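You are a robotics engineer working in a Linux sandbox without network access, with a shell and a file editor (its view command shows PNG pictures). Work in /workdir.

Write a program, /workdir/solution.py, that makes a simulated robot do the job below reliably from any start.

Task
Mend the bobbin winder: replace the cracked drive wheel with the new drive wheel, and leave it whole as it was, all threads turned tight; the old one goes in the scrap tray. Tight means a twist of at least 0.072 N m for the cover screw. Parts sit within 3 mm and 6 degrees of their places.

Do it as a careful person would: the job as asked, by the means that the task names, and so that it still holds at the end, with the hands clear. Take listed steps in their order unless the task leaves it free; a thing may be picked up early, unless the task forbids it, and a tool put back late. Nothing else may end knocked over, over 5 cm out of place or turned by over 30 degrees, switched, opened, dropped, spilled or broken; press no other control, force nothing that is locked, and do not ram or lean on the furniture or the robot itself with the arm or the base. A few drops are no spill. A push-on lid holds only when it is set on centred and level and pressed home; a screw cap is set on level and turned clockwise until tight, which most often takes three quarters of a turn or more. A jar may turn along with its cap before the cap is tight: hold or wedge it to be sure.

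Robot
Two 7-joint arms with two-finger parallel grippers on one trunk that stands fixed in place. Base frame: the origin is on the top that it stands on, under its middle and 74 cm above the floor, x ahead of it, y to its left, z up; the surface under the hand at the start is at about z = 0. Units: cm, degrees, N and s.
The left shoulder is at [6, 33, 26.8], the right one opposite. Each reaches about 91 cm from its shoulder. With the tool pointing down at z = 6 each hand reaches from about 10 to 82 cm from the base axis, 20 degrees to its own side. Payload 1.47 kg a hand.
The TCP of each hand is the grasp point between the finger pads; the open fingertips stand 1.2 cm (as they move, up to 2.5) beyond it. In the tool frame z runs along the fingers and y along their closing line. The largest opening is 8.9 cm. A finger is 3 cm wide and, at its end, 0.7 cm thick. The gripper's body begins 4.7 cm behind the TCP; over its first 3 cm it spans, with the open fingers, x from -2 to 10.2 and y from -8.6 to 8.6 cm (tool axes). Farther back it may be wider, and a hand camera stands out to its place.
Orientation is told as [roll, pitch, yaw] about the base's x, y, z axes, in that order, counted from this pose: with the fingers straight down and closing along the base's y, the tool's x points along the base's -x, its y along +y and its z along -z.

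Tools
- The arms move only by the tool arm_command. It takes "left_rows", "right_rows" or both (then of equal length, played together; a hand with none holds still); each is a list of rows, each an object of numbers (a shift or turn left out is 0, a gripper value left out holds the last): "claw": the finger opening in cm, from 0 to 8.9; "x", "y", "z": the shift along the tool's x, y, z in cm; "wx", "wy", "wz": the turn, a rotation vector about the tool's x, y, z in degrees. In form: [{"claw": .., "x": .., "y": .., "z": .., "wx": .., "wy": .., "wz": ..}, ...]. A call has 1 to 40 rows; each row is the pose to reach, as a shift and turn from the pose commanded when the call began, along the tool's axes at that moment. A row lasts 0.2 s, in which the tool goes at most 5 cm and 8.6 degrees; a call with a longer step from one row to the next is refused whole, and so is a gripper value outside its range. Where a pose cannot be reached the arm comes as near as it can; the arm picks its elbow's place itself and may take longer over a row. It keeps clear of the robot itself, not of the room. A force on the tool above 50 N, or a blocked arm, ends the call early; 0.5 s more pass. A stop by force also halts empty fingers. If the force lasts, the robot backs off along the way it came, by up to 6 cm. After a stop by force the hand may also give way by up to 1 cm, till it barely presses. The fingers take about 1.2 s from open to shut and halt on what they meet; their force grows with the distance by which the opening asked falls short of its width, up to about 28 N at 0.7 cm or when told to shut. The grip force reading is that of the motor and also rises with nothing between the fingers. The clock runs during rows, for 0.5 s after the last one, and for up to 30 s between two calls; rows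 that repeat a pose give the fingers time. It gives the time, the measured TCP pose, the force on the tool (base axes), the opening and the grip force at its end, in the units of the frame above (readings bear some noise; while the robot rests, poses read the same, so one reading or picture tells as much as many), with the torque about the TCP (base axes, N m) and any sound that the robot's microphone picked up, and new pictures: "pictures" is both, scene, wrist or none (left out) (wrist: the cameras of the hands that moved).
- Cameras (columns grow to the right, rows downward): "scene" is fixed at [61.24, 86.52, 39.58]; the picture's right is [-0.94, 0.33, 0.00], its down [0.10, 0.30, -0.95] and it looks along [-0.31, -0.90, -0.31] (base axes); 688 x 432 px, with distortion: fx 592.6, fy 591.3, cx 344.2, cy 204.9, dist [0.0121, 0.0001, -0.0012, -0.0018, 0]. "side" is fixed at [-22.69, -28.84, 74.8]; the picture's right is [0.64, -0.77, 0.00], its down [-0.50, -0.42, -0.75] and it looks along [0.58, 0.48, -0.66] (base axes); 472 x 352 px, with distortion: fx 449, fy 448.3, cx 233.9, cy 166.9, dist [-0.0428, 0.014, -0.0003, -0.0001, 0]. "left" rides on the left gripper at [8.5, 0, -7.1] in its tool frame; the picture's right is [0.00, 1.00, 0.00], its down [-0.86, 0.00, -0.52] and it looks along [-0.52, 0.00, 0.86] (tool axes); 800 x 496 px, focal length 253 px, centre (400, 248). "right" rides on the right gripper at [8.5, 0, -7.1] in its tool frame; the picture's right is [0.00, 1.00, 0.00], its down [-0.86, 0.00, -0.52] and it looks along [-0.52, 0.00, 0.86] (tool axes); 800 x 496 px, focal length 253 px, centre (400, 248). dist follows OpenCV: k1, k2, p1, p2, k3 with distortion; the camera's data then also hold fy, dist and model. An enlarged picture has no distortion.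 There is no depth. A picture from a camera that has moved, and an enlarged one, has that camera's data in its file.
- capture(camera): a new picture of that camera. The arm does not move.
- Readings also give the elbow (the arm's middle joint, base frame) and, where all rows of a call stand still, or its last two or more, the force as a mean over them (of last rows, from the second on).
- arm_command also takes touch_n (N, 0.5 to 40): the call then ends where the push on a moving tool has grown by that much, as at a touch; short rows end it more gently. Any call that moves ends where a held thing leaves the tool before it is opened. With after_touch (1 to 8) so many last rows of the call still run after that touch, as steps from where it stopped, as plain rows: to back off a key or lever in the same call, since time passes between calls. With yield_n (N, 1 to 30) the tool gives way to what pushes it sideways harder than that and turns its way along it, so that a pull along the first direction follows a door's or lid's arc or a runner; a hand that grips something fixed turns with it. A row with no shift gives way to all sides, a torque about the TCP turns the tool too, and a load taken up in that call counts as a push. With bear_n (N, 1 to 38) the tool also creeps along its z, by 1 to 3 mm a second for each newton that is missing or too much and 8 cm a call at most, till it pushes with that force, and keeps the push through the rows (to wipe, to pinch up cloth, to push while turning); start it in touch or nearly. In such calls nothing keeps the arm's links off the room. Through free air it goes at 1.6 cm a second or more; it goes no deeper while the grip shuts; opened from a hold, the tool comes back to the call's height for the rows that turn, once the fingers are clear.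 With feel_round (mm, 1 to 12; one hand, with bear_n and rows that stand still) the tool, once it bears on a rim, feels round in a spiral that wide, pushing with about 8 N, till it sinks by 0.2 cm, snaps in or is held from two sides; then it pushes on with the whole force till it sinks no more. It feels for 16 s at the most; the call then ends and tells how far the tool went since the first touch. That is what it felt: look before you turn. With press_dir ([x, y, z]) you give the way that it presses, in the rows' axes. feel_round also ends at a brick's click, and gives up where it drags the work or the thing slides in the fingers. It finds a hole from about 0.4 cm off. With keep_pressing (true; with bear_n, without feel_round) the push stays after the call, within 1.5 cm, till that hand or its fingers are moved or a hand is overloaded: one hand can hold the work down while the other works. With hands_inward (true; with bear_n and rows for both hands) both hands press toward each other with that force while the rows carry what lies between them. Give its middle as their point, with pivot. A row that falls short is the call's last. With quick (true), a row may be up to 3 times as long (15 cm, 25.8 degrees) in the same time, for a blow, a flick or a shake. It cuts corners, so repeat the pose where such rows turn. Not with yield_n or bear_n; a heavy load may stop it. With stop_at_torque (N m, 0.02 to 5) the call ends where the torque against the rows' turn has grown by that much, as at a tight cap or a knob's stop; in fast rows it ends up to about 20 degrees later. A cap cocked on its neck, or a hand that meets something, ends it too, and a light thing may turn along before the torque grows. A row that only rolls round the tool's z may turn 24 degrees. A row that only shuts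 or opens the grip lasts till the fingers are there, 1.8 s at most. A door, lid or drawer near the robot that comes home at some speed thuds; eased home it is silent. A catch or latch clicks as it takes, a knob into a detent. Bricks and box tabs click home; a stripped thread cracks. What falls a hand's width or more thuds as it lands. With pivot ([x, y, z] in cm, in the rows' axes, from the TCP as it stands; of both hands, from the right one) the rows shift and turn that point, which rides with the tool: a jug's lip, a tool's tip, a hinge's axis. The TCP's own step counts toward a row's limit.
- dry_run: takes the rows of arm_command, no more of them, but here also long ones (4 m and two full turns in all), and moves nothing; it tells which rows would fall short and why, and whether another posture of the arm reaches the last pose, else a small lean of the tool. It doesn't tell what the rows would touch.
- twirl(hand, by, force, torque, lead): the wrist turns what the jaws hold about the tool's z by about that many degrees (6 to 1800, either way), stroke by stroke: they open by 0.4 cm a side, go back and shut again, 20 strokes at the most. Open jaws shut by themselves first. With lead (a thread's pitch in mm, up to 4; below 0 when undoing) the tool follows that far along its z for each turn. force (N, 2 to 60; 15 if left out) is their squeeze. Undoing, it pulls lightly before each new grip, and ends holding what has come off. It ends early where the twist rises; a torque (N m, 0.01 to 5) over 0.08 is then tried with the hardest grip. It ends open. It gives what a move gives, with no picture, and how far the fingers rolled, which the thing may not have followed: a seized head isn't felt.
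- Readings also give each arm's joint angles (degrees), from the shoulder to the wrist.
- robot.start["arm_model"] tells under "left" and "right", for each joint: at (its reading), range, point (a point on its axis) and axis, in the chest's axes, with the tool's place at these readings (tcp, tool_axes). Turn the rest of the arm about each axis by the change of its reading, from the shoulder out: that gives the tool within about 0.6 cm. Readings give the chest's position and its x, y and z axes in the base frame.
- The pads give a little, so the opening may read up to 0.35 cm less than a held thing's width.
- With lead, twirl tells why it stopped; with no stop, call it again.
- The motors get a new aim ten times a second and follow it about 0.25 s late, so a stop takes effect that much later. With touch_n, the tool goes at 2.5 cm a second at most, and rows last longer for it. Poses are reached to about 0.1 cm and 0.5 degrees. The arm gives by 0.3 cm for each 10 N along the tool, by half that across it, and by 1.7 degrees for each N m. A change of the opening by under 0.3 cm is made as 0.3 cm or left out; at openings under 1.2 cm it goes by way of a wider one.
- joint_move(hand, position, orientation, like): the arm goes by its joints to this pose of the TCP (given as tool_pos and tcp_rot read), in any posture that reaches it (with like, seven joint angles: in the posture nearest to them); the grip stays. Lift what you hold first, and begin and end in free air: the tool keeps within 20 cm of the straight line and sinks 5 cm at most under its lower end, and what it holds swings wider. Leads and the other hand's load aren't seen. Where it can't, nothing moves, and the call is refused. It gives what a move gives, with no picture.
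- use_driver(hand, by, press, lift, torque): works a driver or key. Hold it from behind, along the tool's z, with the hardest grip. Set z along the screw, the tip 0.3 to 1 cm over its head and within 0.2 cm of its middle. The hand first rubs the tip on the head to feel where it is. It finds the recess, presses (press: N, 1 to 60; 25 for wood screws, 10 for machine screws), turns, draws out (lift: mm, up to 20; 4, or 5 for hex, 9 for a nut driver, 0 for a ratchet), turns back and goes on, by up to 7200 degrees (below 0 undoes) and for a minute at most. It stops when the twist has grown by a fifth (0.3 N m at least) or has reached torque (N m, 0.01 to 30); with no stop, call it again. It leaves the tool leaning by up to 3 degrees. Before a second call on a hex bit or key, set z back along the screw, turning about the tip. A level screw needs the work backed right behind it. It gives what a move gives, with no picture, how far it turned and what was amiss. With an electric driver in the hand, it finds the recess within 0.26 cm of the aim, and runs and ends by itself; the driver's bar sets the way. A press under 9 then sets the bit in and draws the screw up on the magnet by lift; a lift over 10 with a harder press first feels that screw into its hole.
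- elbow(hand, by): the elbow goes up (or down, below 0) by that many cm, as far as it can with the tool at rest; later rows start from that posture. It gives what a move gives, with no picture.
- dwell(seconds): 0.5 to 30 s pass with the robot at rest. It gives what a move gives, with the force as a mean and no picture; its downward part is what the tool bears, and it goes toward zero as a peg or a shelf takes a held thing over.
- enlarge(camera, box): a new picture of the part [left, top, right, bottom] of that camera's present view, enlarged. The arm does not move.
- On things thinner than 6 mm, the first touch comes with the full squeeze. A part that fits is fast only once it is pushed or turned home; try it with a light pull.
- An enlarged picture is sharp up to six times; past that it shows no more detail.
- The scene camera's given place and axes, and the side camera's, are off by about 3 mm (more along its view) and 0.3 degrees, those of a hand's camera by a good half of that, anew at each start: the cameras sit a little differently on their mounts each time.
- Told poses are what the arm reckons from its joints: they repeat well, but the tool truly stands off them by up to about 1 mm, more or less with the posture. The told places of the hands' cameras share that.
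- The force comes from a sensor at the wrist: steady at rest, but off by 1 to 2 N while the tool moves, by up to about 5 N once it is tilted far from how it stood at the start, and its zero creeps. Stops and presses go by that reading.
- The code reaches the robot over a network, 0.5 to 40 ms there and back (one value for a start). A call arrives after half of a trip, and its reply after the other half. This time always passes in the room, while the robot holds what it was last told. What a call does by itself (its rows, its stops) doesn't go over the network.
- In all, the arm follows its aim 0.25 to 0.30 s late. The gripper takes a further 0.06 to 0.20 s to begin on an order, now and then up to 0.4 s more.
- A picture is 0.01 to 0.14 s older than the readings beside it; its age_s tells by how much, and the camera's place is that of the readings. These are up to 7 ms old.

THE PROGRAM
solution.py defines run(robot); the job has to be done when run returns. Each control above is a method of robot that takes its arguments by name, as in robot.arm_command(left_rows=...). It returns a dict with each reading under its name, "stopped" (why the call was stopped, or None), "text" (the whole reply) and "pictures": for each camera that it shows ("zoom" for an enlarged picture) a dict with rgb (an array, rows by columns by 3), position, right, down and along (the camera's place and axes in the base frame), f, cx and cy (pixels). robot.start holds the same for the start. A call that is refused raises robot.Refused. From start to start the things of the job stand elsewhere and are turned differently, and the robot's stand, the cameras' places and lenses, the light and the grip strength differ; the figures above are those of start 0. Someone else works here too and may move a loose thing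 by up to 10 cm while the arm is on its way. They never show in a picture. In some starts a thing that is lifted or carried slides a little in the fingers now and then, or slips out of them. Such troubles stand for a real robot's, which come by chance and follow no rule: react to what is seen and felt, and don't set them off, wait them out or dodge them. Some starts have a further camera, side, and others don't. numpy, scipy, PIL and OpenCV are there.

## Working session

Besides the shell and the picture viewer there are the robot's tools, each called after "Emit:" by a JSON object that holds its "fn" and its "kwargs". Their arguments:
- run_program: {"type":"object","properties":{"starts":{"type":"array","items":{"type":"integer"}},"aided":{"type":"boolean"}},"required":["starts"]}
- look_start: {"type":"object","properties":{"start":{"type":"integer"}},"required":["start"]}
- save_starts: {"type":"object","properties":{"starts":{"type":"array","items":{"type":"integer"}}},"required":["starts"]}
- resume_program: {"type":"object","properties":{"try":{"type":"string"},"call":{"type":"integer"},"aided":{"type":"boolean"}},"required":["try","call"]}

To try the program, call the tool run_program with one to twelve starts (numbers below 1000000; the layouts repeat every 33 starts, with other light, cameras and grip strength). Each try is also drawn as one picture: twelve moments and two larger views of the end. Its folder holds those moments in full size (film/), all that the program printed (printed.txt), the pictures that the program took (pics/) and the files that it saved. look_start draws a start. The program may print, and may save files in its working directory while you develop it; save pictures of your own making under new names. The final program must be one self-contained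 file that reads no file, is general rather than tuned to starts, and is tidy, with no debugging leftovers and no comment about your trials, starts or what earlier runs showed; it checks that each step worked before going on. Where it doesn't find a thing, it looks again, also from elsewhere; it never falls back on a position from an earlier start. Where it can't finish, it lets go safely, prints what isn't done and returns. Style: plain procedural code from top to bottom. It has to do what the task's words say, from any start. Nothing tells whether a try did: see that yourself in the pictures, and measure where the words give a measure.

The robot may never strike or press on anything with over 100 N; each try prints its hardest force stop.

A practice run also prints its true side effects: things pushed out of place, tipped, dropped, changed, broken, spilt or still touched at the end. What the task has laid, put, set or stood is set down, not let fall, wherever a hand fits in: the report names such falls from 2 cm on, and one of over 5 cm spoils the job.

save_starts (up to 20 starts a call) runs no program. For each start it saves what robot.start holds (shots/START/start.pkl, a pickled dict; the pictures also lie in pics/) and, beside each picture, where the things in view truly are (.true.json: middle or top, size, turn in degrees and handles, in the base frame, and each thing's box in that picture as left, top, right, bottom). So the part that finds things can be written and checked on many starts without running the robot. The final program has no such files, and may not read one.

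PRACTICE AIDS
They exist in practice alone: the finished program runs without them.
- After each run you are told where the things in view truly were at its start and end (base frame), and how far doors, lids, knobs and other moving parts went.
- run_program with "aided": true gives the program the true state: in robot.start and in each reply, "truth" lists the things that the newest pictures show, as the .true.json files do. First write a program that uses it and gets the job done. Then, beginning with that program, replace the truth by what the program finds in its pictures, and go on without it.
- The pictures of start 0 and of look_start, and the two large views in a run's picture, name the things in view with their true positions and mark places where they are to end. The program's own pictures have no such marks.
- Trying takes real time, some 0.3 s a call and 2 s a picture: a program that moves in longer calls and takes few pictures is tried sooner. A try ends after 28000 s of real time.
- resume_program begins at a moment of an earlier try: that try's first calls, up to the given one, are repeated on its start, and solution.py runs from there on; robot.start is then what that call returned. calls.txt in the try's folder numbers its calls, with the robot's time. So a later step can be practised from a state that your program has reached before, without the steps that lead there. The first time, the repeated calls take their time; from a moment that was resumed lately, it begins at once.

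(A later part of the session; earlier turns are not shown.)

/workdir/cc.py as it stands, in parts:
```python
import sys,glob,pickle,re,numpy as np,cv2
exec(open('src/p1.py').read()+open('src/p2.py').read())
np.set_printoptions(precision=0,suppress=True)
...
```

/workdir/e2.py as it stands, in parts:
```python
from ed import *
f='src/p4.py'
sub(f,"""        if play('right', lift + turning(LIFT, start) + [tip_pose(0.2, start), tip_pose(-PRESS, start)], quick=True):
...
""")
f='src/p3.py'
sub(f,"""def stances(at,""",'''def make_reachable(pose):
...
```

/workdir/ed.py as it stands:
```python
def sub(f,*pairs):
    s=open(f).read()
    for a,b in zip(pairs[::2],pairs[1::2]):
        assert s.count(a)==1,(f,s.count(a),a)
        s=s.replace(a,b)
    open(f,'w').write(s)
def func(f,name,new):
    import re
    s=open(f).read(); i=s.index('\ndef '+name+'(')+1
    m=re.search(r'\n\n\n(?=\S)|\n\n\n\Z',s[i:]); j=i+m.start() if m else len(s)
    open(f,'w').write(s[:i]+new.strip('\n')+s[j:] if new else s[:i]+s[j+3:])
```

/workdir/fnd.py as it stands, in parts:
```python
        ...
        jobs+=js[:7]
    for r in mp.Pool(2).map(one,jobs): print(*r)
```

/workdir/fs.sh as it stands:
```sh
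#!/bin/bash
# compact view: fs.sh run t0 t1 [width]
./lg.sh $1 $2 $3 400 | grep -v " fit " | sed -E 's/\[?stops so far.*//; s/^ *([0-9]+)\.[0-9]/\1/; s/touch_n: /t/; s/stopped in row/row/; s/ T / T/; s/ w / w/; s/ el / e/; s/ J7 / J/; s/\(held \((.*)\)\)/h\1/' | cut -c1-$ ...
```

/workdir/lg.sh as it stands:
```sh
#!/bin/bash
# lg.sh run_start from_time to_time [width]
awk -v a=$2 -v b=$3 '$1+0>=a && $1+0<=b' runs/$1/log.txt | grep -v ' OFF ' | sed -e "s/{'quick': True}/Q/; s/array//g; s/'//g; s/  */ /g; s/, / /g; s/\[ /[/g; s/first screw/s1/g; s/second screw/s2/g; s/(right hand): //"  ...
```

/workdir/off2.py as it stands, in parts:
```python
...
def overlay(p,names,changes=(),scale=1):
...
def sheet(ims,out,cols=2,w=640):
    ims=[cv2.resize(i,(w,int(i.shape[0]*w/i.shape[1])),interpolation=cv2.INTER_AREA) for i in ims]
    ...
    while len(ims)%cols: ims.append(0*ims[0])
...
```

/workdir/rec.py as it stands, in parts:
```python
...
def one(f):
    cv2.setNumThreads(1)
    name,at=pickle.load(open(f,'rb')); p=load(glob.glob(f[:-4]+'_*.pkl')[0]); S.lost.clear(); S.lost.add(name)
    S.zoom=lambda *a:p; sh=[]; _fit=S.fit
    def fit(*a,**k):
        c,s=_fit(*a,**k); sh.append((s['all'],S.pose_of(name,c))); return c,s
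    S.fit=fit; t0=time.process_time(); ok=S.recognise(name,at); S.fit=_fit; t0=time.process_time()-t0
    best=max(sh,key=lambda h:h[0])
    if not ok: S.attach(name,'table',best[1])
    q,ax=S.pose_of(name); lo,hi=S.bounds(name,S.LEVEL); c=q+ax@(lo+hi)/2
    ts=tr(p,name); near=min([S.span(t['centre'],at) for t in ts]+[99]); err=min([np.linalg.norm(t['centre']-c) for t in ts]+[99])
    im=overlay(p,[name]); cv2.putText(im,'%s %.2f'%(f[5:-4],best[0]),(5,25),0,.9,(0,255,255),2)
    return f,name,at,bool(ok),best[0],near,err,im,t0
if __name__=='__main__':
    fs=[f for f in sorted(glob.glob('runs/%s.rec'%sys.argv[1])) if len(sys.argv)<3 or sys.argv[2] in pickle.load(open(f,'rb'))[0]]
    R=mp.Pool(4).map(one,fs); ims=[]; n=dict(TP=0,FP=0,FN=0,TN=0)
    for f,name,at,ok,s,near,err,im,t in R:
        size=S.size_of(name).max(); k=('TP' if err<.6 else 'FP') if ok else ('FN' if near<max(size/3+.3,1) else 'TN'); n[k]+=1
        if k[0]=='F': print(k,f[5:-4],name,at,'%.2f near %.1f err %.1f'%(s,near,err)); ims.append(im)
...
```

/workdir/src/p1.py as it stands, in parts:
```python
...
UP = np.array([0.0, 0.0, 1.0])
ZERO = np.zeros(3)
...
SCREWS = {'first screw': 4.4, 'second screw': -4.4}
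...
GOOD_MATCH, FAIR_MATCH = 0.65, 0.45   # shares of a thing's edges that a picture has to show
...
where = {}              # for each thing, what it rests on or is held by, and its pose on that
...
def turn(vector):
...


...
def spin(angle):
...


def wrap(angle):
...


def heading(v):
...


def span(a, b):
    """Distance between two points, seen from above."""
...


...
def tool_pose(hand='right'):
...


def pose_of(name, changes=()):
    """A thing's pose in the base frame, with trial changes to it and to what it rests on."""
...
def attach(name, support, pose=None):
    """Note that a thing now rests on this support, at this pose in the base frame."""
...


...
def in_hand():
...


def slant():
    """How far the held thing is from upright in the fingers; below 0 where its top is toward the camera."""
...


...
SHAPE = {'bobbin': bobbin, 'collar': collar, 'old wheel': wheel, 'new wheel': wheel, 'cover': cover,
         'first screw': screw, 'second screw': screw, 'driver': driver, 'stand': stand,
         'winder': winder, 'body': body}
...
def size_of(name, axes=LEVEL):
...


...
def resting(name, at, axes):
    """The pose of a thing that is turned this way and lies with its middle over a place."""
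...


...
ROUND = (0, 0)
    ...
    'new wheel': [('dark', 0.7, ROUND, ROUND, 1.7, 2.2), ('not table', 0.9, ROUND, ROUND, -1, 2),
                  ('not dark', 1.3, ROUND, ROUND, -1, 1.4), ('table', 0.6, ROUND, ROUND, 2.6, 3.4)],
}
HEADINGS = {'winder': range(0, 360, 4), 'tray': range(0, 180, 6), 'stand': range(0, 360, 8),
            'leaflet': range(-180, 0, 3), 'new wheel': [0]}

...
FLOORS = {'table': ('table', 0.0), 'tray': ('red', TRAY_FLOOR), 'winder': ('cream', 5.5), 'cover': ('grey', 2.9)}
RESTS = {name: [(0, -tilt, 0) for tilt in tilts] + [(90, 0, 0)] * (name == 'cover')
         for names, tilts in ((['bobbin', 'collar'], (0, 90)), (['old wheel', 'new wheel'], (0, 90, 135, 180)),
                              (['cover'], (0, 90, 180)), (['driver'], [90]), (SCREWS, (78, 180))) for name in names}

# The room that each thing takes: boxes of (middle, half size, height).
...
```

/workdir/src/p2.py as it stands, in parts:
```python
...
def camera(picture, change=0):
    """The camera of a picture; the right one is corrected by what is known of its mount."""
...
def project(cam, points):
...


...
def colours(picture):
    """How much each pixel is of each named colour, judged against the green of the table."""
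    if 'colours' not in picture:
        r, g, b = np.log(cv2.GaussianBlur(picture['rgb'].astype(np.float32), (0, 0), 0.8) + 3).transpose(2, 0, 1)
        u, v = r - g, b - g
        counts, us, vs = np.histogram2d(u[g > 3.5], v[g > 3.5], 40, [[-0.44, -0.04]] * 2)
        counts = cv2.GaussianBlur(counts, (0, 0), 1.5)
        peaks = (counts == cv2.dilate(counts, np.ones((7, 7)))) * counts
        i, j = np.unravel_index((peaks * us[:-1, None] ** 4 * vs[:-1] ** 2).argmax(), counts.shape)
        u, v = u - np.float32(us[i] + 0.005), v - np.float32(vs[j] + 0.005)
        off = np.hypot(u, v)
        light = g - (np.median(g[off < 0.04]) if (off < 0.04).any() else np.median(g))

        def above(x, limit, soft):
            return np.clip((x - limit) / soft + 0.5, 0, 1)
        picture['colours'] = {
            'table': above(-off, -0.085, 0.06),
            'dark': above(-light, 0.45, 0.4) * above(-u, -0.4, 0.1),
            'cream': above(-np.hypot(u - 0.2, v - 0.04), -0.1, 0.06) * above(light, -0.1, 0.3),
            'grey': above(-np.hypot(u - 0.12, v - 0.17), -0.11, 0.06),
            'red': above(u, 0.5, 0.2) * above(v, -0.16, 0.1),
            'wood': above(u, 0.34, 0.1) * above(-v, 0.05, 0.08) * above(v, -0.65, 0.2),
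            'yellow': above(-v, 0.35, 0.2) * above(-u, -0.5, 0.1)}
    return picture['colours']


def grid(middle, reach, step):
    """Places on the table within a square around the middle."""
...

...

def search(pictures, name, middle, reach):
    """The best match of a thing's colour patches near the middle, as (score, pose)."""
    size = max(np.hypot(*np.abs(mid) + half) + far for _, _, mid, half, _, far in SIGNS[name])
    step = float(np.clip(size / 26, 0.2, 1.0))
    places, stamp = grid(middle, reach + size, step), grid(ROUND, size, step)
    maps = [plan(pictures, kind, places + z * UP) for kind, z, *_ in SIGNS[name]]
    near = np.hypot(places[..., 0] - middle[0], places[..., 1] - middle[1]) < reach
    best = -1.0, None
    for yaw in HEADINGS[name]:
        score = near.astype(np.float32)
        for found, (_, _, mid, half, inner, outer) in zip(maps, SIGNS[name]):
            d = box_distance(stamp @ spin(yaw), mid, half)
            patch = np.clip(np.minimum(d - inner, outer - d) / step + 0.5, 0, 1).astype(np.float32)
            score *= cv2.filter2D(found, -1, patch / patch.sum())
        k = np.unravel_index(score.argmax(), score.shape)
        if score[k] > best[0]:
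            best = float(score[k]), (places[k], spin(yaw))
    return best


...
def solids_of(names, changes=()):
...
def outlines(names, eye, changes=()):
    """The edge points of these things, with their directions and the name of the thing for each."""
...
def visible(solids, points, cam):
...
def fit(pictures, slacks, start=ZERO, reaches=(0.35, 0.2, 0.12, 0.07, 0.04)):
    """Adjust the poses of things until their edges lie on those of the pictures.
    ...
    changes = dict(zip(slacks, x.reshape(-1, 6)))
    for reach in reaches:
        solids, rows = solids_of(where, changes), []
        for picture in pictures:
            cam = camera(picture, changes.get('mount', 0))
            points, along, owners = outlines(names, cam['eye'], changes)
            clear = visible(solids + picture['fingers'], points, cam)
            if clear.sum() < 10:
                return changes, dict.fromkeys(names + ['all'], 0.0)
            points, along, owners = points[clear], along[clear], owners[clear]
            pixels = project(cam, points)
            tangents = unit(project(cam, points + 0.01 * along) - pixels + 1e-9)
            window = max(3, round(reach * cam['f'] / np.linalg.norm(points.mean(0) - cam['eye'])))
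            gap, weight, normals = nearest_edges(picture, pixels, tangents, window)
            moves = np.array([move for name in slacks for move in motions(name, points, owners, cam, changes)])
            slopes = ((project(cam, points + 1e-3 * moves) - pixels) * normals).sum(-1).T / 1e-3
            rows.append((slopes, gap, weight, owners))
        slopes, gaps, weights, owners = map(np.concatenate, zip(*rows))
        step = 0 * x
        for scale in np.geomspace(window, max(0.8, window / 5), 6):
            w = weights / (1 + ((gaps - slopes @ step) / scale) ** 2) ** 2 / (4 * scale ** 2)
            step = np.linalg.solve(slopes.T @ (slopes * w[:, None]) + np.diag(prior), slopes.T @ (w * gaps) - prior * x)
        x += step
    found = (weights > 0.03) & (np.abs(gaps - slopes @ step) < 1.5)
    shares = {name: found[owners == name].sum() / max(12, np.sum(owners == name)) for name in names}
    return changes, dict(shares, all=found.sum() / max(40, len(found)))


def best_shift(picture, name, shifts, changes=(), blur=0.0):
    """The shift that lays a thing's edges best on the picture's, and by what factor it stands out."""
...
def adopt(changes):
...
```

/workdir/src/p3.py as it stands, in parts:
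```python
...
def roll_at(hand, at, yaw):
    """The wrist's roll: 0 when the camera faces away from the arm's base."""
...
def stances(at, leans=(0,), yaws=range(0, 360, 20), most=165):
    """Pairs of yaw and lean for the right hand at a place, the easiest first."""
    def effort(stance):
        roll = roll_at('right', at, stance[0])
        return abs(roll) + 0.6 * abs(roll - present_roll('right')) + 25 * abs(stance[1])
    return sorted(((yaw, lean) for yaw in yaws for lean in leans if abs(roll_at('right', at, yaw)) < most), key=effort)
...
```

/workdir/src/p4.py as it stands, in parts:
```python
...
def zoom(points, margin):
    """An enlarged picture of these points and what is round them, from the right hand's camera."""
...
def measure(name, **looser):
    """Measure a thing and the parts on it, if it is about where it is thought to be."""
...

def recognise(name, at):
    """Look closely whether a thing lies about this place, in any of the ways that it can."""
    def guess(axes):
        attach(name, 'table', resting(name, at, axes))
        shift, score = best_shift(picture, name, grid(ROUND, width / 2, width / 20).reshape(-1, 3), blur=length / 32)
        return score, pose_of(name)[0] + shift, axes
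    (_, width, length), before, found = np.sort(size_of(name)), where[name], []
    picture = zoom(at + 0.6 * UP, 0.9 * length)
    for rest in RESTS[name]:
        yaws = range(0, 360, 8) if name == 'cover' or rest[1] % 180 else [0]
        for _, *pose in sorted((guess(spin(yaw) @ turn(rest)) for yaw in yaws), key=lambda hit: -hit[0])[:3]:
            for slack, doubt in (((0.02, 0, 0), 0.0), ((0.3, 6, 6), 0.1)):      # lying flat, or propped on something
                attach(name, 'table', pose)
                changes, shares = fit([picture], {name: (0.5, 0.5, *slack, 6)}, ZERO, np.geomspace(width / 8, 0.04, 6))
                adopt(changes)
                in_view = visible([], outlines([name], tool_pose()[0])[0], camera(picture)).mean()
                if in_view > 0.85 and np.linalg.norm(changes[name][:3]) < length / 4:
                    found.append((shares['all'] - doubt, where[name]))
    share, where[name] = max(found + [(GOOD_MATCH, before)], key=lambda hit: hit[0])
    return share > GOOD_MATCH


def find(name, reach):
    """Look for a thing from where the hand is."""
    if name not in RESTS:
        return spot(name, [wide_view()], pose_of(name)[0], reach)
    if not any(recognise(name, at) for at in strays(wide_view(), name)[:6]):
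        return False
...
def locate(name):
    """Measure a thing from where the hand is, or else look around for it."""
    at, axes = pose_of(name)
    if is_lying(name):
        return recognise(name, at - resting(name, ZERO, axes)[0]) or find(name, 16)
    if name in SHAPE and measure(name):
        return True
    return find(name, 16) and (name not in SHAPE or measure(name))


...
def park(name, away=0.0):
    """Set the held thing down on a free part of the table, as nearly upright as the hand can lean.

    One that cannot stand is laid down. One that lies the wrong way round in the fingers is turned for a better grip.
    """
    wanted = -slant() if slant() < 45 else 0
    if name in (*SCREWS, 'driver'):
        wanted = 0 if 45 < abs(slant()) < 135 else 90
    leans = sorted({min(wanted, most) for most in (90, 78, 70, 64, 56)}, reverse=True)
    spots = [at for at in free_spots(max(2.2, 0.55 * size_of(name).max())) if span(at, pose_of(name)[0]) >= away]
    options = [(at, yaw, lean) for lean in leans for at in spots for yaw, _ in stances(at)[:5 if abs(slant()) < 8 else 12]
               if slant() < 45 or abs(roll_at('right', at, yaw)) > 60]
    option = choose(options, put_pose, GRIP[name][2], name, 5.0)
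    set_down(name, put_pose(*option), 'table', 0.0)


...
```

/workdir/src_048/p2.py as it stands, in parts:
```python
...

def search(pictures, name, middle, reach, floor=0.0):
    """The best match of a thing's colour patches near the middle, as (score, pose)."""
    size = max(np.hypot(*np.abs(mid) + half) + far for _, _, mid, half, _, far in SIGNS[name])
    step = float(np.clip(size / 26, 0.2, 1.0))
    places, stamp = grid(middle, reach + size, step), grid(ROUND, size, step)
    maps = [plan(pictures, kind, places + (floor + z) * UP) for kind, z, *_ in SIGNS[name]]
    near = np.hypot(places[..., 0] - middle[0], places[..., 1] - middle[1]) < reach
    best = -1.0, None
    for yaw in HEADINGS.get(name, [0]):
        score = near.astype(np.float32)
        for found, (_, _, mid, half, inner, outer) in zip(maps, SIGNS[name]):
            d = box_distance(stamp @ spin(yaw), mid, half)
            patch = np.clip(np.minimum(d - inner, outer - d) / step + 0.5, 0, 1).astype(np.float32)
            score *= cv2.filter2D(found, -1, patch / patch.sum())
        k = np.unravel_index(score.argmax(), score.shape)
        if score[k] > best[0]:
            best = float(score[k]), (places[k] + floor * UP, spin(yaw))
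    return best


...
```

```bash
cd /workdir && cat > rs.sh <<'E'
#!/bin/bash
# rescue view: rs.sh RUN t0 t1 [w]
./fs.sh $1 $2 $3 400 | grep -E " > |RECOG|MISHAP|DROP|unreach|STEP" | sed -E 's/ #[0-9]+//; s/<run_path>.//; s/unreachable \[\(r [0-9]+\)\]/U/; s/\(right hand\)//; s/ cpu.*//; s/([0-9]\.[0-9])[0-9]/\1/g' | awk '/ U /{u++; if(u<=1)print substr($0,1,90); next}/RECOG.*False/{f++; next}{s=""; if(u>1)s=" ("u" U)"; if(f)s=s" ("f" no)"; u=0; f=0; print s $0}' | cut -c1-${4:-150}
E
./rs.sh 053_start67 0 900 150 | head -80
```

```text
271 STEP cover park ()
271 > take cover 
285 DROP cover 4
287 MISHAP Mishap: the cover slipped out of the fingers
292 > take cover 
292 RECOG 3 cover [34.4 4.0 0. ] True [33.1 3.7 1.4] 180 [([33.2 3.7 1.5] 180)]
301 RECOG 4 cover [33.1 3.7 0.0] True [33.1 3.7 1.4] 180 [([33.2 3.7 1.5] 180)]
312 > park cover -180
321 > take cover 
321 > hunt cover 
325 RECOG 7 cover [24.1 7.8 0. ] True [25.6 9.4 5.4] 90 [([25.7 9.4 5.4] 90)]
333 RECOG 8 cover [25.6 9.4 -0. ] True [25.6 9.4 5.4 ] 90 [([25.7 9.4 5.4] 90)]
346 > park cover -90
355 > take cover 
355 RECOG 10 cover [25.0 8.6 0. ] True [25.5 9.3 1.4] 180 []
355 U [26.9 11.8 2.2] -121 (row 1: the arm would meet the robots body; short by 1.2 cm and
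 (2 U)355 > drag cover 
355 U [25.5 9.3 5.3] -120 (row 1: the arm would meet the robots body; short by 0.5 cm and 
 (7 U)366 RECOG 11 cover [25.5 9.3 0. ] True [25.5 9.4 1.4] 180 []
376 U [20.2 12.8 4.4 ] -150 (row 1: the arm would meet the robots body; short by 1.7 cm an
 (3 U)381 > take cover 
381 > hunt cover 
381 U [25.5 9.4 28. ] -115 (row 1: the arm would meet the other arm; short by 1.1 cm and 2
 (9 U)381 MISHAP Mishap: the cover is nowhere to be seen
386 > take cover 
 (1 no)386 > hunt cover 
386 U [25.5 9.4 28. ] -115 (row 1: the arm would meet the other arm; short by 2.6 cm and 6
 (9 U)386 MISHAP Mishap: the cover is nowhere to be seen
397 > take cover 
397 RECOG 16 cover [22.8 10.9 0. ] True [23.2 11.9 1.4] 180 []
406 RECOG 17 cover [23.2 11.9 0.0] True [23.2 11.9 1.4] 180 []
419 > park cover -180
419 U [24.9 9.2 8.2 ] -160 (row 5: the arm would meet the robots body; short by 2.0 cm and
 (62 U)483 > take cover 
483 RECOG 19 cover [29.1 12.6 0. ] True [29.8 13.2 1.4] 180 []
492 RECOG 20 cover [29.8 13.2 -0. ] True [29.9 13.2 1.4] 180 []
504 > park cover -180
504 U [24.9 9.2 8.2] -160 (row 7: the arm would meet the robots body; short by 1.9 cm and 
 (3 U)516 > take cover 
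 (1 no)516 > hunt cover 
524 RECOG 24 cover [24.0 7.9 0. ] True [25.5 9.5 5.4] 90 [([25.6 9.5 5.4] 90)]
531 RECOG 25 cover [25.5 9.5 -0. ] True [25.5 9.5 5.4 ] 90 [([25.6 9.5 5.4] 90)]
544 > park cover -90
552 > take cover 
552 RECOG 27 cover [25.5 9.3 0. ] True [25.6 10.1 1.4] 0 [([25.8 10.1 1.5] 0)]
552 U [25.6 10.1 3.1] 79 (row 1: joint 3 5 7 at its end (1 is at the shoulder); short by 0
 (1 no)560 RECOG 33 s1 [36.1 1.4 0. ] True [35.9 1.6 0.3] 78 [([27.3 -1.8 0.3] 78) ([36.0 1.4 0.3] 78)]
560 > take s1 
 (6 no)565 > hunt s1 
571 RECOG 42 s1 [35.9 1.6 0. ] True [36.3 1.8 0.8 ] 180 [([27.3 -1.8 0.3] 78) ([36.0 1.4 0.3] 78)]
576 RECOG 43 s1 [36.3 1.8 -0. ] True [35.9 1.4 0.3] 78 [([27.3 -1.8 0.3] 78) ([36.0 1.4 0.3] 78)]
 (7 no)578 > hunt s1 
585 RECOG 53 s1 [36.2 1.6 0. ] True [36.3 1.7 0.8 ] 180 [([27.3 -1.8 0.3] 78) ([36.0 1.4 0.3] 78)]
589 RECOG 54 s1 [36.3 1.7 -0. ] True [35.9 1.4 0.3] 78 [([27.3 -1.8 0.3] 78) ([36.0 1.4 0.3] 78)]
 (1 no)591 RECOG 57 s1 [36.0 1.5 0. ] True [36.0 1.4 0.8 ] 180 [([27.3 -1.8 0.3] 78) ([36.0 1.4 0.3] 78)]
599 > park s1 -180
599 U [26.7 -48.6 2.4] -220 (row 12: the arm would meet the robots body; short by 1.9 cm a
 (3 U)612 RECOG 59 s1 [28.8 -49.0 0. ] True [29.0 -48.9 0.8 ] 180 [([29.1 -49.1 0.3] 78)]
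612 > take s1 
612 U [29.8 -49.2 2.5] -200 (row 2: the arm would meet the robots body; short by 0.7 cm an
 (2 U) (1 no)616 RECOG 62 s1 [29.0 -49.0 0. ] True [29.0 -49.0 0.3] 78 [([29.1 -49.1 0.3] 78)]
625 > park s1 78
634 RECOG 64 s1 [35.9 -2.7 0. ] True [35.9 -2.4 0.8 ] 180 [([27.3 -1.8 0.3] 78) ([35.9 -2.5 0.3] 78)]
634 > take s1 
637 RECOG 65 s1 [35.9 -2.4 -0. ] True [36.0 -2.4 0.8 ] 180 [([27.3 -1.8 0.3] 78) ([35.9 -2.5 0.3] 78)]
644 > park s1 -180
 (6 no)655 > hunt s1 
661 RECOG 74 s1 [47.1 -18.5 0. ] True [47.5 -17.9 0.3] 78 [([27.3 -1.8 0.3] 78) ([47.4 -18.7 0.3] 78)]
661 > take s1 
665 RECOG 75 s1 [47.5 -18.0 -0. ] True [47.4 -18.5 0.3] 78 [([27.3 -1.8 0.3] 78) ([47.4 -18.7 0.3] 78)]
673 > park s1 78
680 RECOG 77 s1 [35.6 -2.5 0. ] True [35.6 -2.6 0.8 ] 178 [([35.8 -2.7 0.3] 78)]
680 > take s1 
 (7 no)683 > hunt s1 
690 RECOG 87 s1 [35.5 -2.4 0. ] True [35.3 -2.3 0.8] 174 [([27.3 -1.8 0.3] 78) ([35.8 -2.7 0.3] 78)]
 (1 no)693 RECOG 90 s1 [35.6 -2.6 0. ] True [35.8 -2.6 0.3] 78 [([27.3 -1.8 0.3] 78) ([35.8 -2.7 0.3] 78)]
701 > hang s1 -78
701 U [23.2 5.1 5.1] -160 (row 8: the arm would meet the robots body; short by 1.2 cm and 
 (6 U) (6 no)714 > hunt s2 
 (5 no)721 RECOG 107 s2 [16.0 -9.6 0. ] True [15.6 -9.9 0.3] 78 [([27.3 -1.8 0.3] 78) ([24.9 5.8 2.5] 0)]
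```

```bash
cd /workdir && python3 - <<'E'
from ed import *
sub('src/p1.py',"(SCREWS, (78, 180))","(SCREWS, [78])")
sub('rec.py',"im=overlay(p,[name]); cv2","""im=overlay(p,[name])
    if 'screw' in name:
        x,y=S.project(S.camera(p),at); h=1.6*p['f']/np.linalg.norm(at-p['position']); k=150/h; M=np.float32([[k,0,150-k*x],[0,k,150-k*y]])
        raw=cv2.warpAffine(p['rgb'][...,::-1].copy(),M,(300,300),flags=cv2.INTER_CUBIC); im=raw.copy(); cam=S.camera(p); pts=S.outlines([name],cam['eye'])[0]
        for u in S.project(cam,pts[S.visible(S.solids_of([name]),pts,cam)]): cv2.circle(im,tuple(np.round(M@np.r_[u,1]).astype(int)),1,(255,0,255),-1)
        im=np.hstack([raw,im])
    cv2""","mp.Pool(4)","mp.Pool(2)","err<.6","err<min(.6,size/6)")
E
python3 rec.py '05[23]_*/*' screw
```

```text
FN 052_start67/036 first screw [36.25 -0.44  0.  ] 0.46 near 0.2 err 0.7
FP 053_start67/033 first screw [36.15  1.47  0.  ] 0.74 near 0.2 err 0.3
FN 053_start67/034 first screw [35.93  1.78  0.  ] 0.69 near 0.4 err 0.0
FN 053_start67/036 first screw [36.05  1.47  0.  ] 0.47 near 0.1 err 0.8
FN 053_start67/038 first screw [27.17 -1.86  0.  ] 0.69 near 0.1 err 0.4
FN 053_start67/042 first screw [35.94  1.63  0.  ] 0.61 near 0.2 err 0.6
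FN 053_start67/044 first screw [36.01  1.48  0.  ] 0.48 near 0.1 err 0.7
FN 053_start67/046 first screw [36.07  1.5   0.  ] 0.49 near 0.1 err 0.6
FN 053_start67/050 first screw [27.16 -1.89  0.  ] 0.49 near 0.2 err 0.6
FN 053_start67/053 first screw [36.2   1.67  0.  ] 0.61 near 0.3 err 0.6
FN 053_start67/055 first screw [35.97  1.5  -0.  ] 0.63 near 0.1 err 0.6
FN 053_start67/057 first screw [36.02  1.51  0.  ] 0.48 near 0.1 err 0.7
FN 053_start67/059 first screw [ 28.84 -49.04   0.  ] 0.16 near 0.3 err 0.8
FN 053_start67/060 first screw [ 29.02 -48.94  -0.  ] 0.61 near 0.2 err 0.5
FN 053_start67/064 first screw [35.94 -2.72  0.  ] 0.56 near 0.2 err 0.6
FN 053_start67/065 first screw [35.93 -2.48 -0.  ] 0.57 near 0.0 err 0.7
FN 053_start67/067 first screw [ 47.23 -18.45   0.  ] 0.48 near 0.3 err 0.9
FP 053_start67/074 first screw [ 47.19 -18.52   0.  ] 0.71 near 0.3 err 0.7
FN 053_start67/077 first screw [35.63 -2.55  0.  ] 0.53 near 0.2 err 0.5
FN 053_start67/078 first screw [35.7  -2.65 -0.01] 0.56 near 0.1 err 0.6
FN 053_start67/080 first screw [35.59 -2.54  0.  ] 0.63 near 0.3 err 0.6
FP 053_start67/087 first screw [35.52 -2.48  0.  ] 0.73 near 0.4 err 0.7
FN 053_start67/088 first screw [35.28 -2.31 -0.01] 0.64 near 0.7 err 0.1
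FP 053_start67/107 second screw [16.04 -9.6   0.  ] 0.69 near 13.7 err 14.3
{'TP': 5, 'FP': 4, 'FN': 20, 'TN': 34} cpu 0.5 TP shares [0.69 0.71 0.74 0.75 0.76 0.78] other [0.61 0.61 0.63 0.63 0.69 0.69 0.71 0.73]
```

View /tmp/v.png

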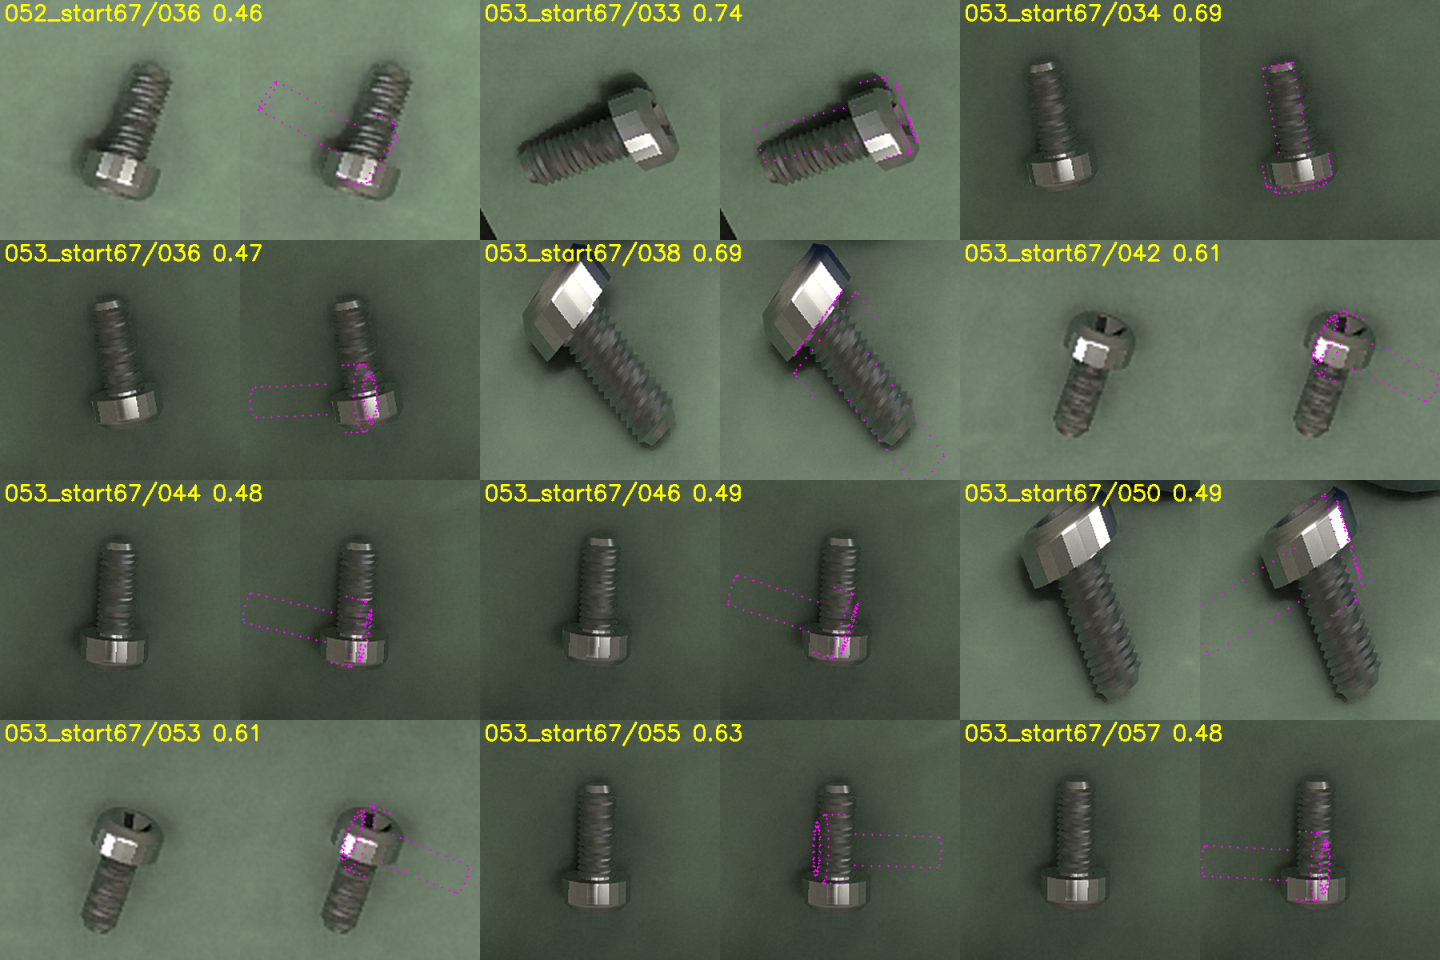

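```bash
cd /workdir && ./fs.sh 053_start67 310 398 120 | grep -E " r [0-9]|elbow" | sed -E 's/F \[[^]]*\] T[-0-9.]+ //' | head -40
```

```text
311 #32 r 1 [30.85 2.17 2.25] [0.0 0.0 32.6] w5.81 e54 J-149 
312 #33 r 5 {t12} [30.77 2.15 4.4] [0.0 0.0 32.6] w5.81 e54 J-151 h[33.09 3.68 5.07] 
315 #36 r 10 Q [26.35 8.94 10.43] [25.4 89.9 -14.4] w5.81 e44 J-152 h[26.89 8.54 7.65] 
316 #37 elbow [28.49 -25.7 44.9]
319 #39 r 11 {t3} [26.32 9.0 8.2] [1.6 90.0 -38.2] w5.81 e43 J-155 h[26.86 8.6  5.42] row 11 TOUC
320 #40 r 1 [26.33 8.92 8.22] [5.1 90.0 -34.7] w8.02 e43 J-155 
321 #41 r 2 [26.26 8.9 14.61] [-5.3 89.8 -45.1] w8.02 e47 J-150 
325 #45 r 6 Q [26.83 8.56 28.05] [-0.1 12.3 -116.9] w8.84 e54 J-22 
333 #50 r 6 Q [25.66 9.43 17.96] [-0.1 0.0 139.8] w8.02 e47 J70 
340 #53 r 1 Q [25.68 9.38 16.04] [0.0 0.0 140.2] w8.02 e47 J68 
340 #55 r 1 [25.69 9.4 13.51] [0.0 0.0 140.2] w8.02 e46 J67 
343 #56 r 8 {t5} [25.68 9.46 9.93] [-0.1 0.0 140.2] w8.02 e45 J66 
345 #57 r 1 [25.66 9.45 9.92] [-0.1 0.0 140.2] w5.81 e45 J66 
346 #58 r 5 {t12} [25.65 9.44 12.17] [-0.1 0.0 140.2] w5.81 e46 J67 h[24.57 10.37 7.65] 
350 #61 r 9 Q [23.6 5.76 6.98] [-0.3 69.9 -120.2] w5.81 e17 J101 h[25.46 9.02 4.09] 
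353 #63 r 11 {t3} [23.61 5.88 4.65] [0.1 70.2 -120.0] w5.81 e18 J97 h[25.5  9.15 1.78] row 11 TO
354 #64 r 1 [23.61 5.88 4.65] [0.1 70.2 -119.9] w8.02 e18 J97 
355 #65 r 2 [23.63 5.75 11.05] [0.1 70.2 -120.0] w8.02 e22 J96 
365 #79 r 4 Q [24.69 9.03 11.26] [-0.1 -1.1 -150.0] w0.0 e39 J169 
366 #80 elbow [3.31 -7.11 41.32]
373 #83 r 3 Q [24.84 9.01 6.62] [-0.1 -1.1 -150.0] w0.0 e40 J171 
376 #84 r 10 {t4} [24.82 9.0 4.74] [-0.1 -1.2 -150.1] w0.0 e39 J170 
380 #89 r 16 {t15} [23.74 14.92 4.48] [0.0 -1.0 -150.0] w0.0 e27 J176 
381 #90 r 2 [23.79 14.72 9.42] [-0.2 -0.8 -149.5] w0.0 e31 J175 
384 #103 r 1 [23.8 14.72 9.4] [-0.2 -0.8 -149.5] w2.99 e31 J175 
385 #104 r 2 {t10} [23.77 14.58 11.85] [-0.2 -0.8 -149.5] w2.99 e32 J176 
386 #105 elbow [3.81 -3.81 32.3]
395 #119 r 1 [23.77 14.57 11.83] [-0.5 -0.5 -149.5] w5.98 e32 J175 
396 #120 r 2 {t10} [23.84 14.36 13.49] [-0.6 -0.4 -149.0] w5.98 e34 J175 
397 #121 elbow [3.69 -4.19 33.81]
```

```bash
cd /workdir && ./lg.sh 050_start83 201 206 170 | grep -E "fit|measured| r " | head -9; ls runs/050_start83/03[2-5]*pkl; cat pk.py | head -20; python3 pk.py 050_start83/033_stand
```

```text
 201.9 #242 r 5 {touch_n: 12} [33.09 -9.11 4.83] [0.1 0.1 -62.7] F [-0.4 0.0 -1.1] T 0.01 w 2.4 el 56 J7 -76 (held ([38.5  -19.62 3.51])) 
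 205.0 #247 r 10 Q [43.73 -40.58 20.02] [52.5 89.4 -54.1] F [-0.1 0.5 -0.7] T 0.0 w 2.4 el 49 J7 -161 (held ([44.16 -39.43 8.19])) 
 205.0 #248 fit 033_stand [0. 0. 0.] {stand: 0.25 all: 0.25} (stand ([-0.01 -0.09 0.  -0.  -0.  0.12]))
 205.0 #248 fit 033_stand [0.5 0. 0. ] {stand: 0.27 all: 0.27} (stand ([0.25 0.  -0.  -0.  -0.  -2.22]))
 205.0 #248 fit 033_stand [-0.5 0. 0. ] {stand: 0.25 all: 0.25} (stand ([-0.32 -0.05 0.  -0.  0.  0.59]))
 205.0 #248 fit 033_stand [0. 0.5 0. ] {stand: 0.21 all: 0.21} (stand ([-0.08 0.32 0.  -0.  0.  -1.44]))
 205.0 #248 fit 033_stand [0. -0.5 0. ] {stand: 0.28 all: 0.28} (stand ([-0.05 -0.4  -0.  0.  -0.  -0.63]))
 205.0 #248 measured stand False [46.59 -30.52 0.01] -51.2 [8.79 8.8] []
runs/050_start83/032_driver.pkl
runs/050_start83/033_stand.pkl
runs/050_start83/034_wide.pkl
runs/050_start83/035_wide.pkl
import sys,pickle,cv2,numpy as np
ims=[]
for f in sys.argv[1:]:
    p=pickle.load(open('/workdir/runs/'+f+'.pkl','rb')); im=cv2.imdecode(p['png'],1)[...,::-1].copy()
    cv2.putText(im,f,(5,20),0,.6,(0,0,255),2); ims.append(im)
    print(f,[(t['name'][-6:],t['centre'],t['yaw'],t['tilt']) for t in p.get('truth') or [] if t['name'] in('cover screw','wheel cover')])
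if len(ims)>1 and len(ims)%2: ims.append(0*ims[0])
out=ims[0] if len(ims)==1 else np.vstack([np.hstack(ims[i:i+2]) for i in range(0,len(ims),2)])
cv2.imwrite('/tmp/v.png',out)
050_start83/033_stand [(' cover', [12.4, -17.8, 6.9], -25.0, 0), (' screw', [8.4, -15.9, 8.0], -25.0, 0), (' screw', [16.4, -19.6, 8.0], -25.0, 0)]
```

View /tmp/v.png

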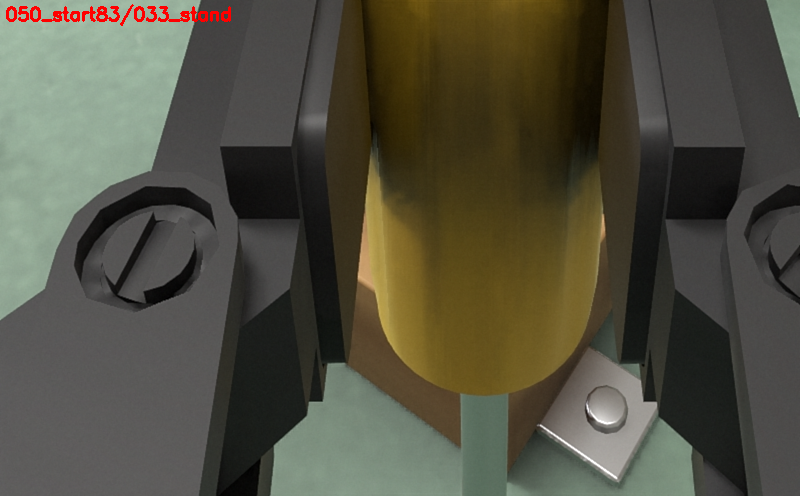

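```bash
cd /workdir && python3 - <<'E'
from rec import *
R=[one(f'runs/{a}.rec') for a in ('053_start67/007','053_start67/008','053_start67/025')]
sheet([r[7] for r in R],'/tmp/v.png',3,480)
E
```

```text
(no output)
```

View /tmp/v.png

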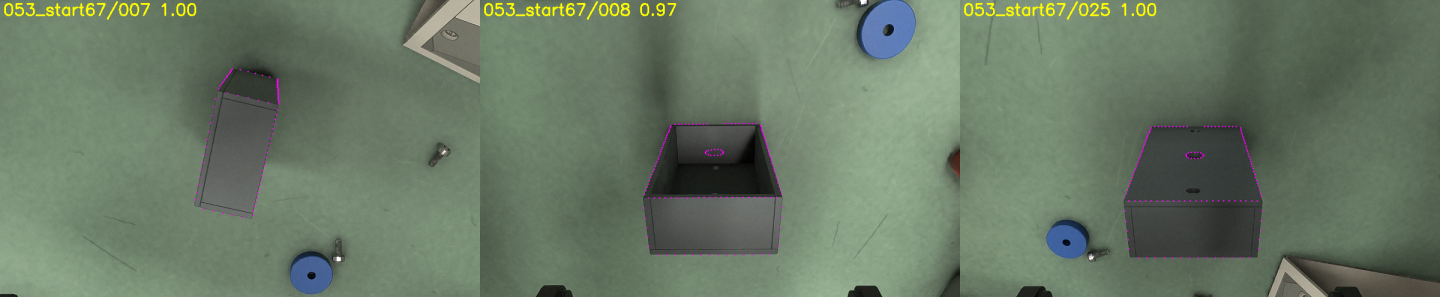

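```bash
cd /workdir && python3 - <<'E'
from ed import *
sub('src/p1.py','''RESTS = {name: [(0, -tilt, 0) for tilt in tilts] + [(90, 0, 0)] * (name == 'cover')
         for names, tilts in ((['bobbin', 'collar'], (0, 90)), (['old wheel', 'new wheel'], (0, 90, 135, 180)),
                              (['cover'], (0, 90, 180)), (['driver'], [90]), (SCREWS, [78])) for name in names}
''','''RESTS = {name: [(0, -tilt, 0) for tilt in tilts] + [(90, 0, 0), (-90, 0, 0)] * (name == 'cover')
         for names, tilts in ((['bobbin', 'collar'], (0, 90)), (['old wheel', 'new wheel'], (0, 90, 135, 180)),
                              (['cover'], (0, 90, 180, 270)), (['driver'], [90]), (SCREWS, [78])) for name in names}
''',
"""('table', 0.6, ROUND, ROUND, 2.6, 3.4)],
""","""('table', 0.6, ROUND, ROUND, 2.6, 3.4)],
    'lying screw': [('not floor', 0.43, (-0.58, 0), (0.19, 0.44), -1, 0), ('not floor', 0.28, (0.2, 0), (0.6, 0.2), -1, 0),
                    ('floor', 0.3, (0.5, 0), (0.4, 0.3), 0.05, 0.25), ('floor', 0.3, ROUND, (0.8, 0.44), 0.2, 0.5)],
""","'new wheel': [0]}","'new wheel': [0], 'lying screw': range(0, 360, 4)}")
sub('src/p2.py',"""            'dark': above(""","""            'floor': above(-np.linalg.norm([x - np.median(x) for x in (u, v, g / 8)], axis=0), -0.11, 0.06),
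            'dark': above(""",
"def search(pictures, name, middle, reach):","def search(pictures, name, middle, reach, floor=0.0):",
"step = float(np.clip(size / 26, 0.2, 1.0))\n    places, stamp = grid(middle, reach + size, step), grid","step = float(np.clip(size / 26, reach / 250, 1.0))\n    places, stamp = grid(middle, reach + size, step) + floor * UP, grid",
"dict.fromkeys(names + ['all'], 0.0)","dict.fromkeys(names + ['all', 'count'], 0.0)",
"dict(shares, all=found.sum() / max(40, len(found)))","dict(shares, all=found.sum() / max(40, len(found)), count=found.sum())")
func('src/p4.py','recognise','''
def recognise(name, at):
    """Look closely whether a thing lies about this place, in any of the ways that it can."""
    def guess(axes):
        attach(name, 'table', resting(name, at, axes))
        shift, score = best_shift(picture, name, grid(ROUND, width / 2, width / 20).reshape(-1, 3), blur=length / 32)
        return score, pose_of(name)[0] + shift, axes
    (_, width, length), before, found = np.sort(size_of(name)), where[name], []
    picture = zoom(at + 0.6 * UP, max(2, 0.9 * length))
    if name in SCREWS:      # too shiny to be told by its edges
        score, (middle, axes) = search([picture], 'lying screw', at, 1.0, at[2])
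        if score > 0.35:
            attach(name, 'table', resting(name, middle, axes @ turn(RESTS[name][0])))
        return score > 0.35
    for rest in RESTS[name]:
        yaws = range(0, 180, 8) if name == 'cover' else range(0, 360, 8) if rest[1] % 180 else [0]
        for _, *pose in sorted((guess(spin(yaw) @ turn(rest)) for yaw in yaws), key=lambda hit: -hit[0])[:2]:
            for slack, doubt in (((0.02, 0, 0), 0.0), ((0.3, 6, 6), 0.1)):      # lying flat, or propped on something
                attach(name, 'table', pose)
                changes, shares = fit([picture], {name: (0.5, 0.5, *slack, 6)}, ZERO, np.geomspace(width / 8, 0.04, 6))
                adopt(changes)
                in_view = visible([], outlines([name], tool_pose()[0])[0], camera(picture)).mean() > 0.9
                if in_view and shares['all'] - doubt > GOOD_MATCH and np.linalg.norm(changes[name][:3]) < length / 4:
                    found.append((shares['all'] - doubt + shares['count'] / 600, where[name]))
    _, where[name] = max(found + [(0, before)], key=lambda hit: hit[0])
    return bool(found)
''')
sub('src/p4.py',"""    if name in SHAPE and measure(name):
        return True
""","""    if name == 'stand' and in_hand() and slant() < -45:     # out of a level hand's sight, but bolted down
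        return True
    if name in SHAPE and measure(name):
        return True
""",
"""    options = [(at, yaw, lean) for lean in leans for at in spots for yaw, _ in stances(at)[:5 if abs(slant()) < 8 else 12]
               if slant() < 45 or abs(roll_at('right', at, yaw)) > 60]
""","""    options = [(at, yaw, lean) for lean in leans for at in spots for yaw, _ in stances(at)[:6]]
""")
sub('src/p3.py',"""        return abs(roll) + 0.6 * abs(roll - present_roll""","""        if in_hand() and abs(slant()) > 30:     # a hand that has to lie level points best across the arm
            return abs(abs(roll) - 90)
        return abs(roll) + 0.6 * abs(roll - present_roll""")
sub('rec.py',"S.fit=fit; t0","""_se=S.search
    def search(*a):
        s,q=_se(*a); sh.append((s,S.resting(name,q[0],q[1]@S.turn(S.RESTS[name][0])))); return s,q
    S.search=search; S.fit=fit; t0""","S.fit=_fit;","S.fit=_fit; S.search=_se;",
"    im=overlay(p,[name])\n","    if 'screw' in name and err<.5: print(round(best[0],2),round(err,2),round(S.wrap(S.heading(ax[:,2]))),[t['yaw'] for t in ts if S.span(t['centre'],c)<.6],end=' | ')\n    im=overlay(p,[name])\n")
E
python3 rec.py '05[23]_*/*'
```

```text
0.45 0.07 28 [82.0] | 0.5 0.11 -116 [12.0] | 0.45 0.25 32 [82.0] | 0.61 0.22 24 [82.0] | 0.48 0.14 24 [82.0] | 0.48 0.12 24 [82.0] | 0.5 0.1 -120 [12.0] | 0.42 0.24 36 [82.0] | 0.63 0.18 24 [82.0] | 0.49 0.07 28 [82.0] | 0.5 0.11 24 [82.0] | 0.32 0.19 -144 [-99.0] | 0.5 0.26 -152 [-99.0] | 0.48 0.24 -152 [-99.0] | 0.52 0.17 -64 [-12.0] | 0.49 0.14 -64 [-12.0] | 0.54 0.07 120 [176.0] | 0.52 0.45 -24 [176.0] | 0.32 0.09 160 [-151.0] | 0.39 0.06 152 [-151.0] | 0.39 0.08 152 [-151.0] | 0.48 0.08 156 [-151.0] | 0.54 0.15 160 [-151.0] | 0.5 0.22 160 [-151.0] | 0.49 0.07 -132 [175.0] | 0.6 0.26 24 [82.0] | 0.46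 0.07 32 [82.0] | FP 052_start67/003 cover [41.49 -2.83  0.  ] 0.94 near 0.7 err 3.4
FP 053_start67/010 cover [25.06  8.68  0.  ] 0.99 near 99.0 err 99.0
FP 053_start67/011 cover [25.51  9.38  0.  ] 0.99 near 99.0 err 99.0
FP 053_start67/016 cover [22.83 10.93  0.  ] 0.96 near 99.0 err 99.0
FP 053_start67/017 cover [23.29 11.93  0.01] 0.98 near 99.0 err 99.0
FP 053_start67/019 cover [29.16 12.6   0.  ] 0.98 near 99.0 err 99.0
FP 053_start67/020 cover [29.87 13.2  -0.  ] 0.97 near 99.0 err 99.0
FN 053_start67/059 first screw [ 28.84 -49.04   0.  ] 0.32 near 0.3 err 0.2
FN 053_start67/067 first screw [ 47.23 -18.45   0.  ] 0.26 near 0.3 err 0.6
FP 053_start67/072 first screw [ 30.08 -41.15   0.  ] 0.41 near 28.4 err 28.4
FP 053_start67/075 first screw [ 47.5  -18.04  -0.  ] 0.52 near 0.7 err 0.5
FN 053_start67/077 first screw [35.63 -2.55  0.  ] 0.32 near 0.2 err 0.1
{'TP': 36, 'FP': 9, 'FN': 3, 'TN': 39} cpu 1.6 TP shares [0.39 0.39 0.42 0.45 0.45 0.46 0.48 0.48] other [0.58 0.94 0.96 0.97 0.98 0.98 0.99 0.99]
```

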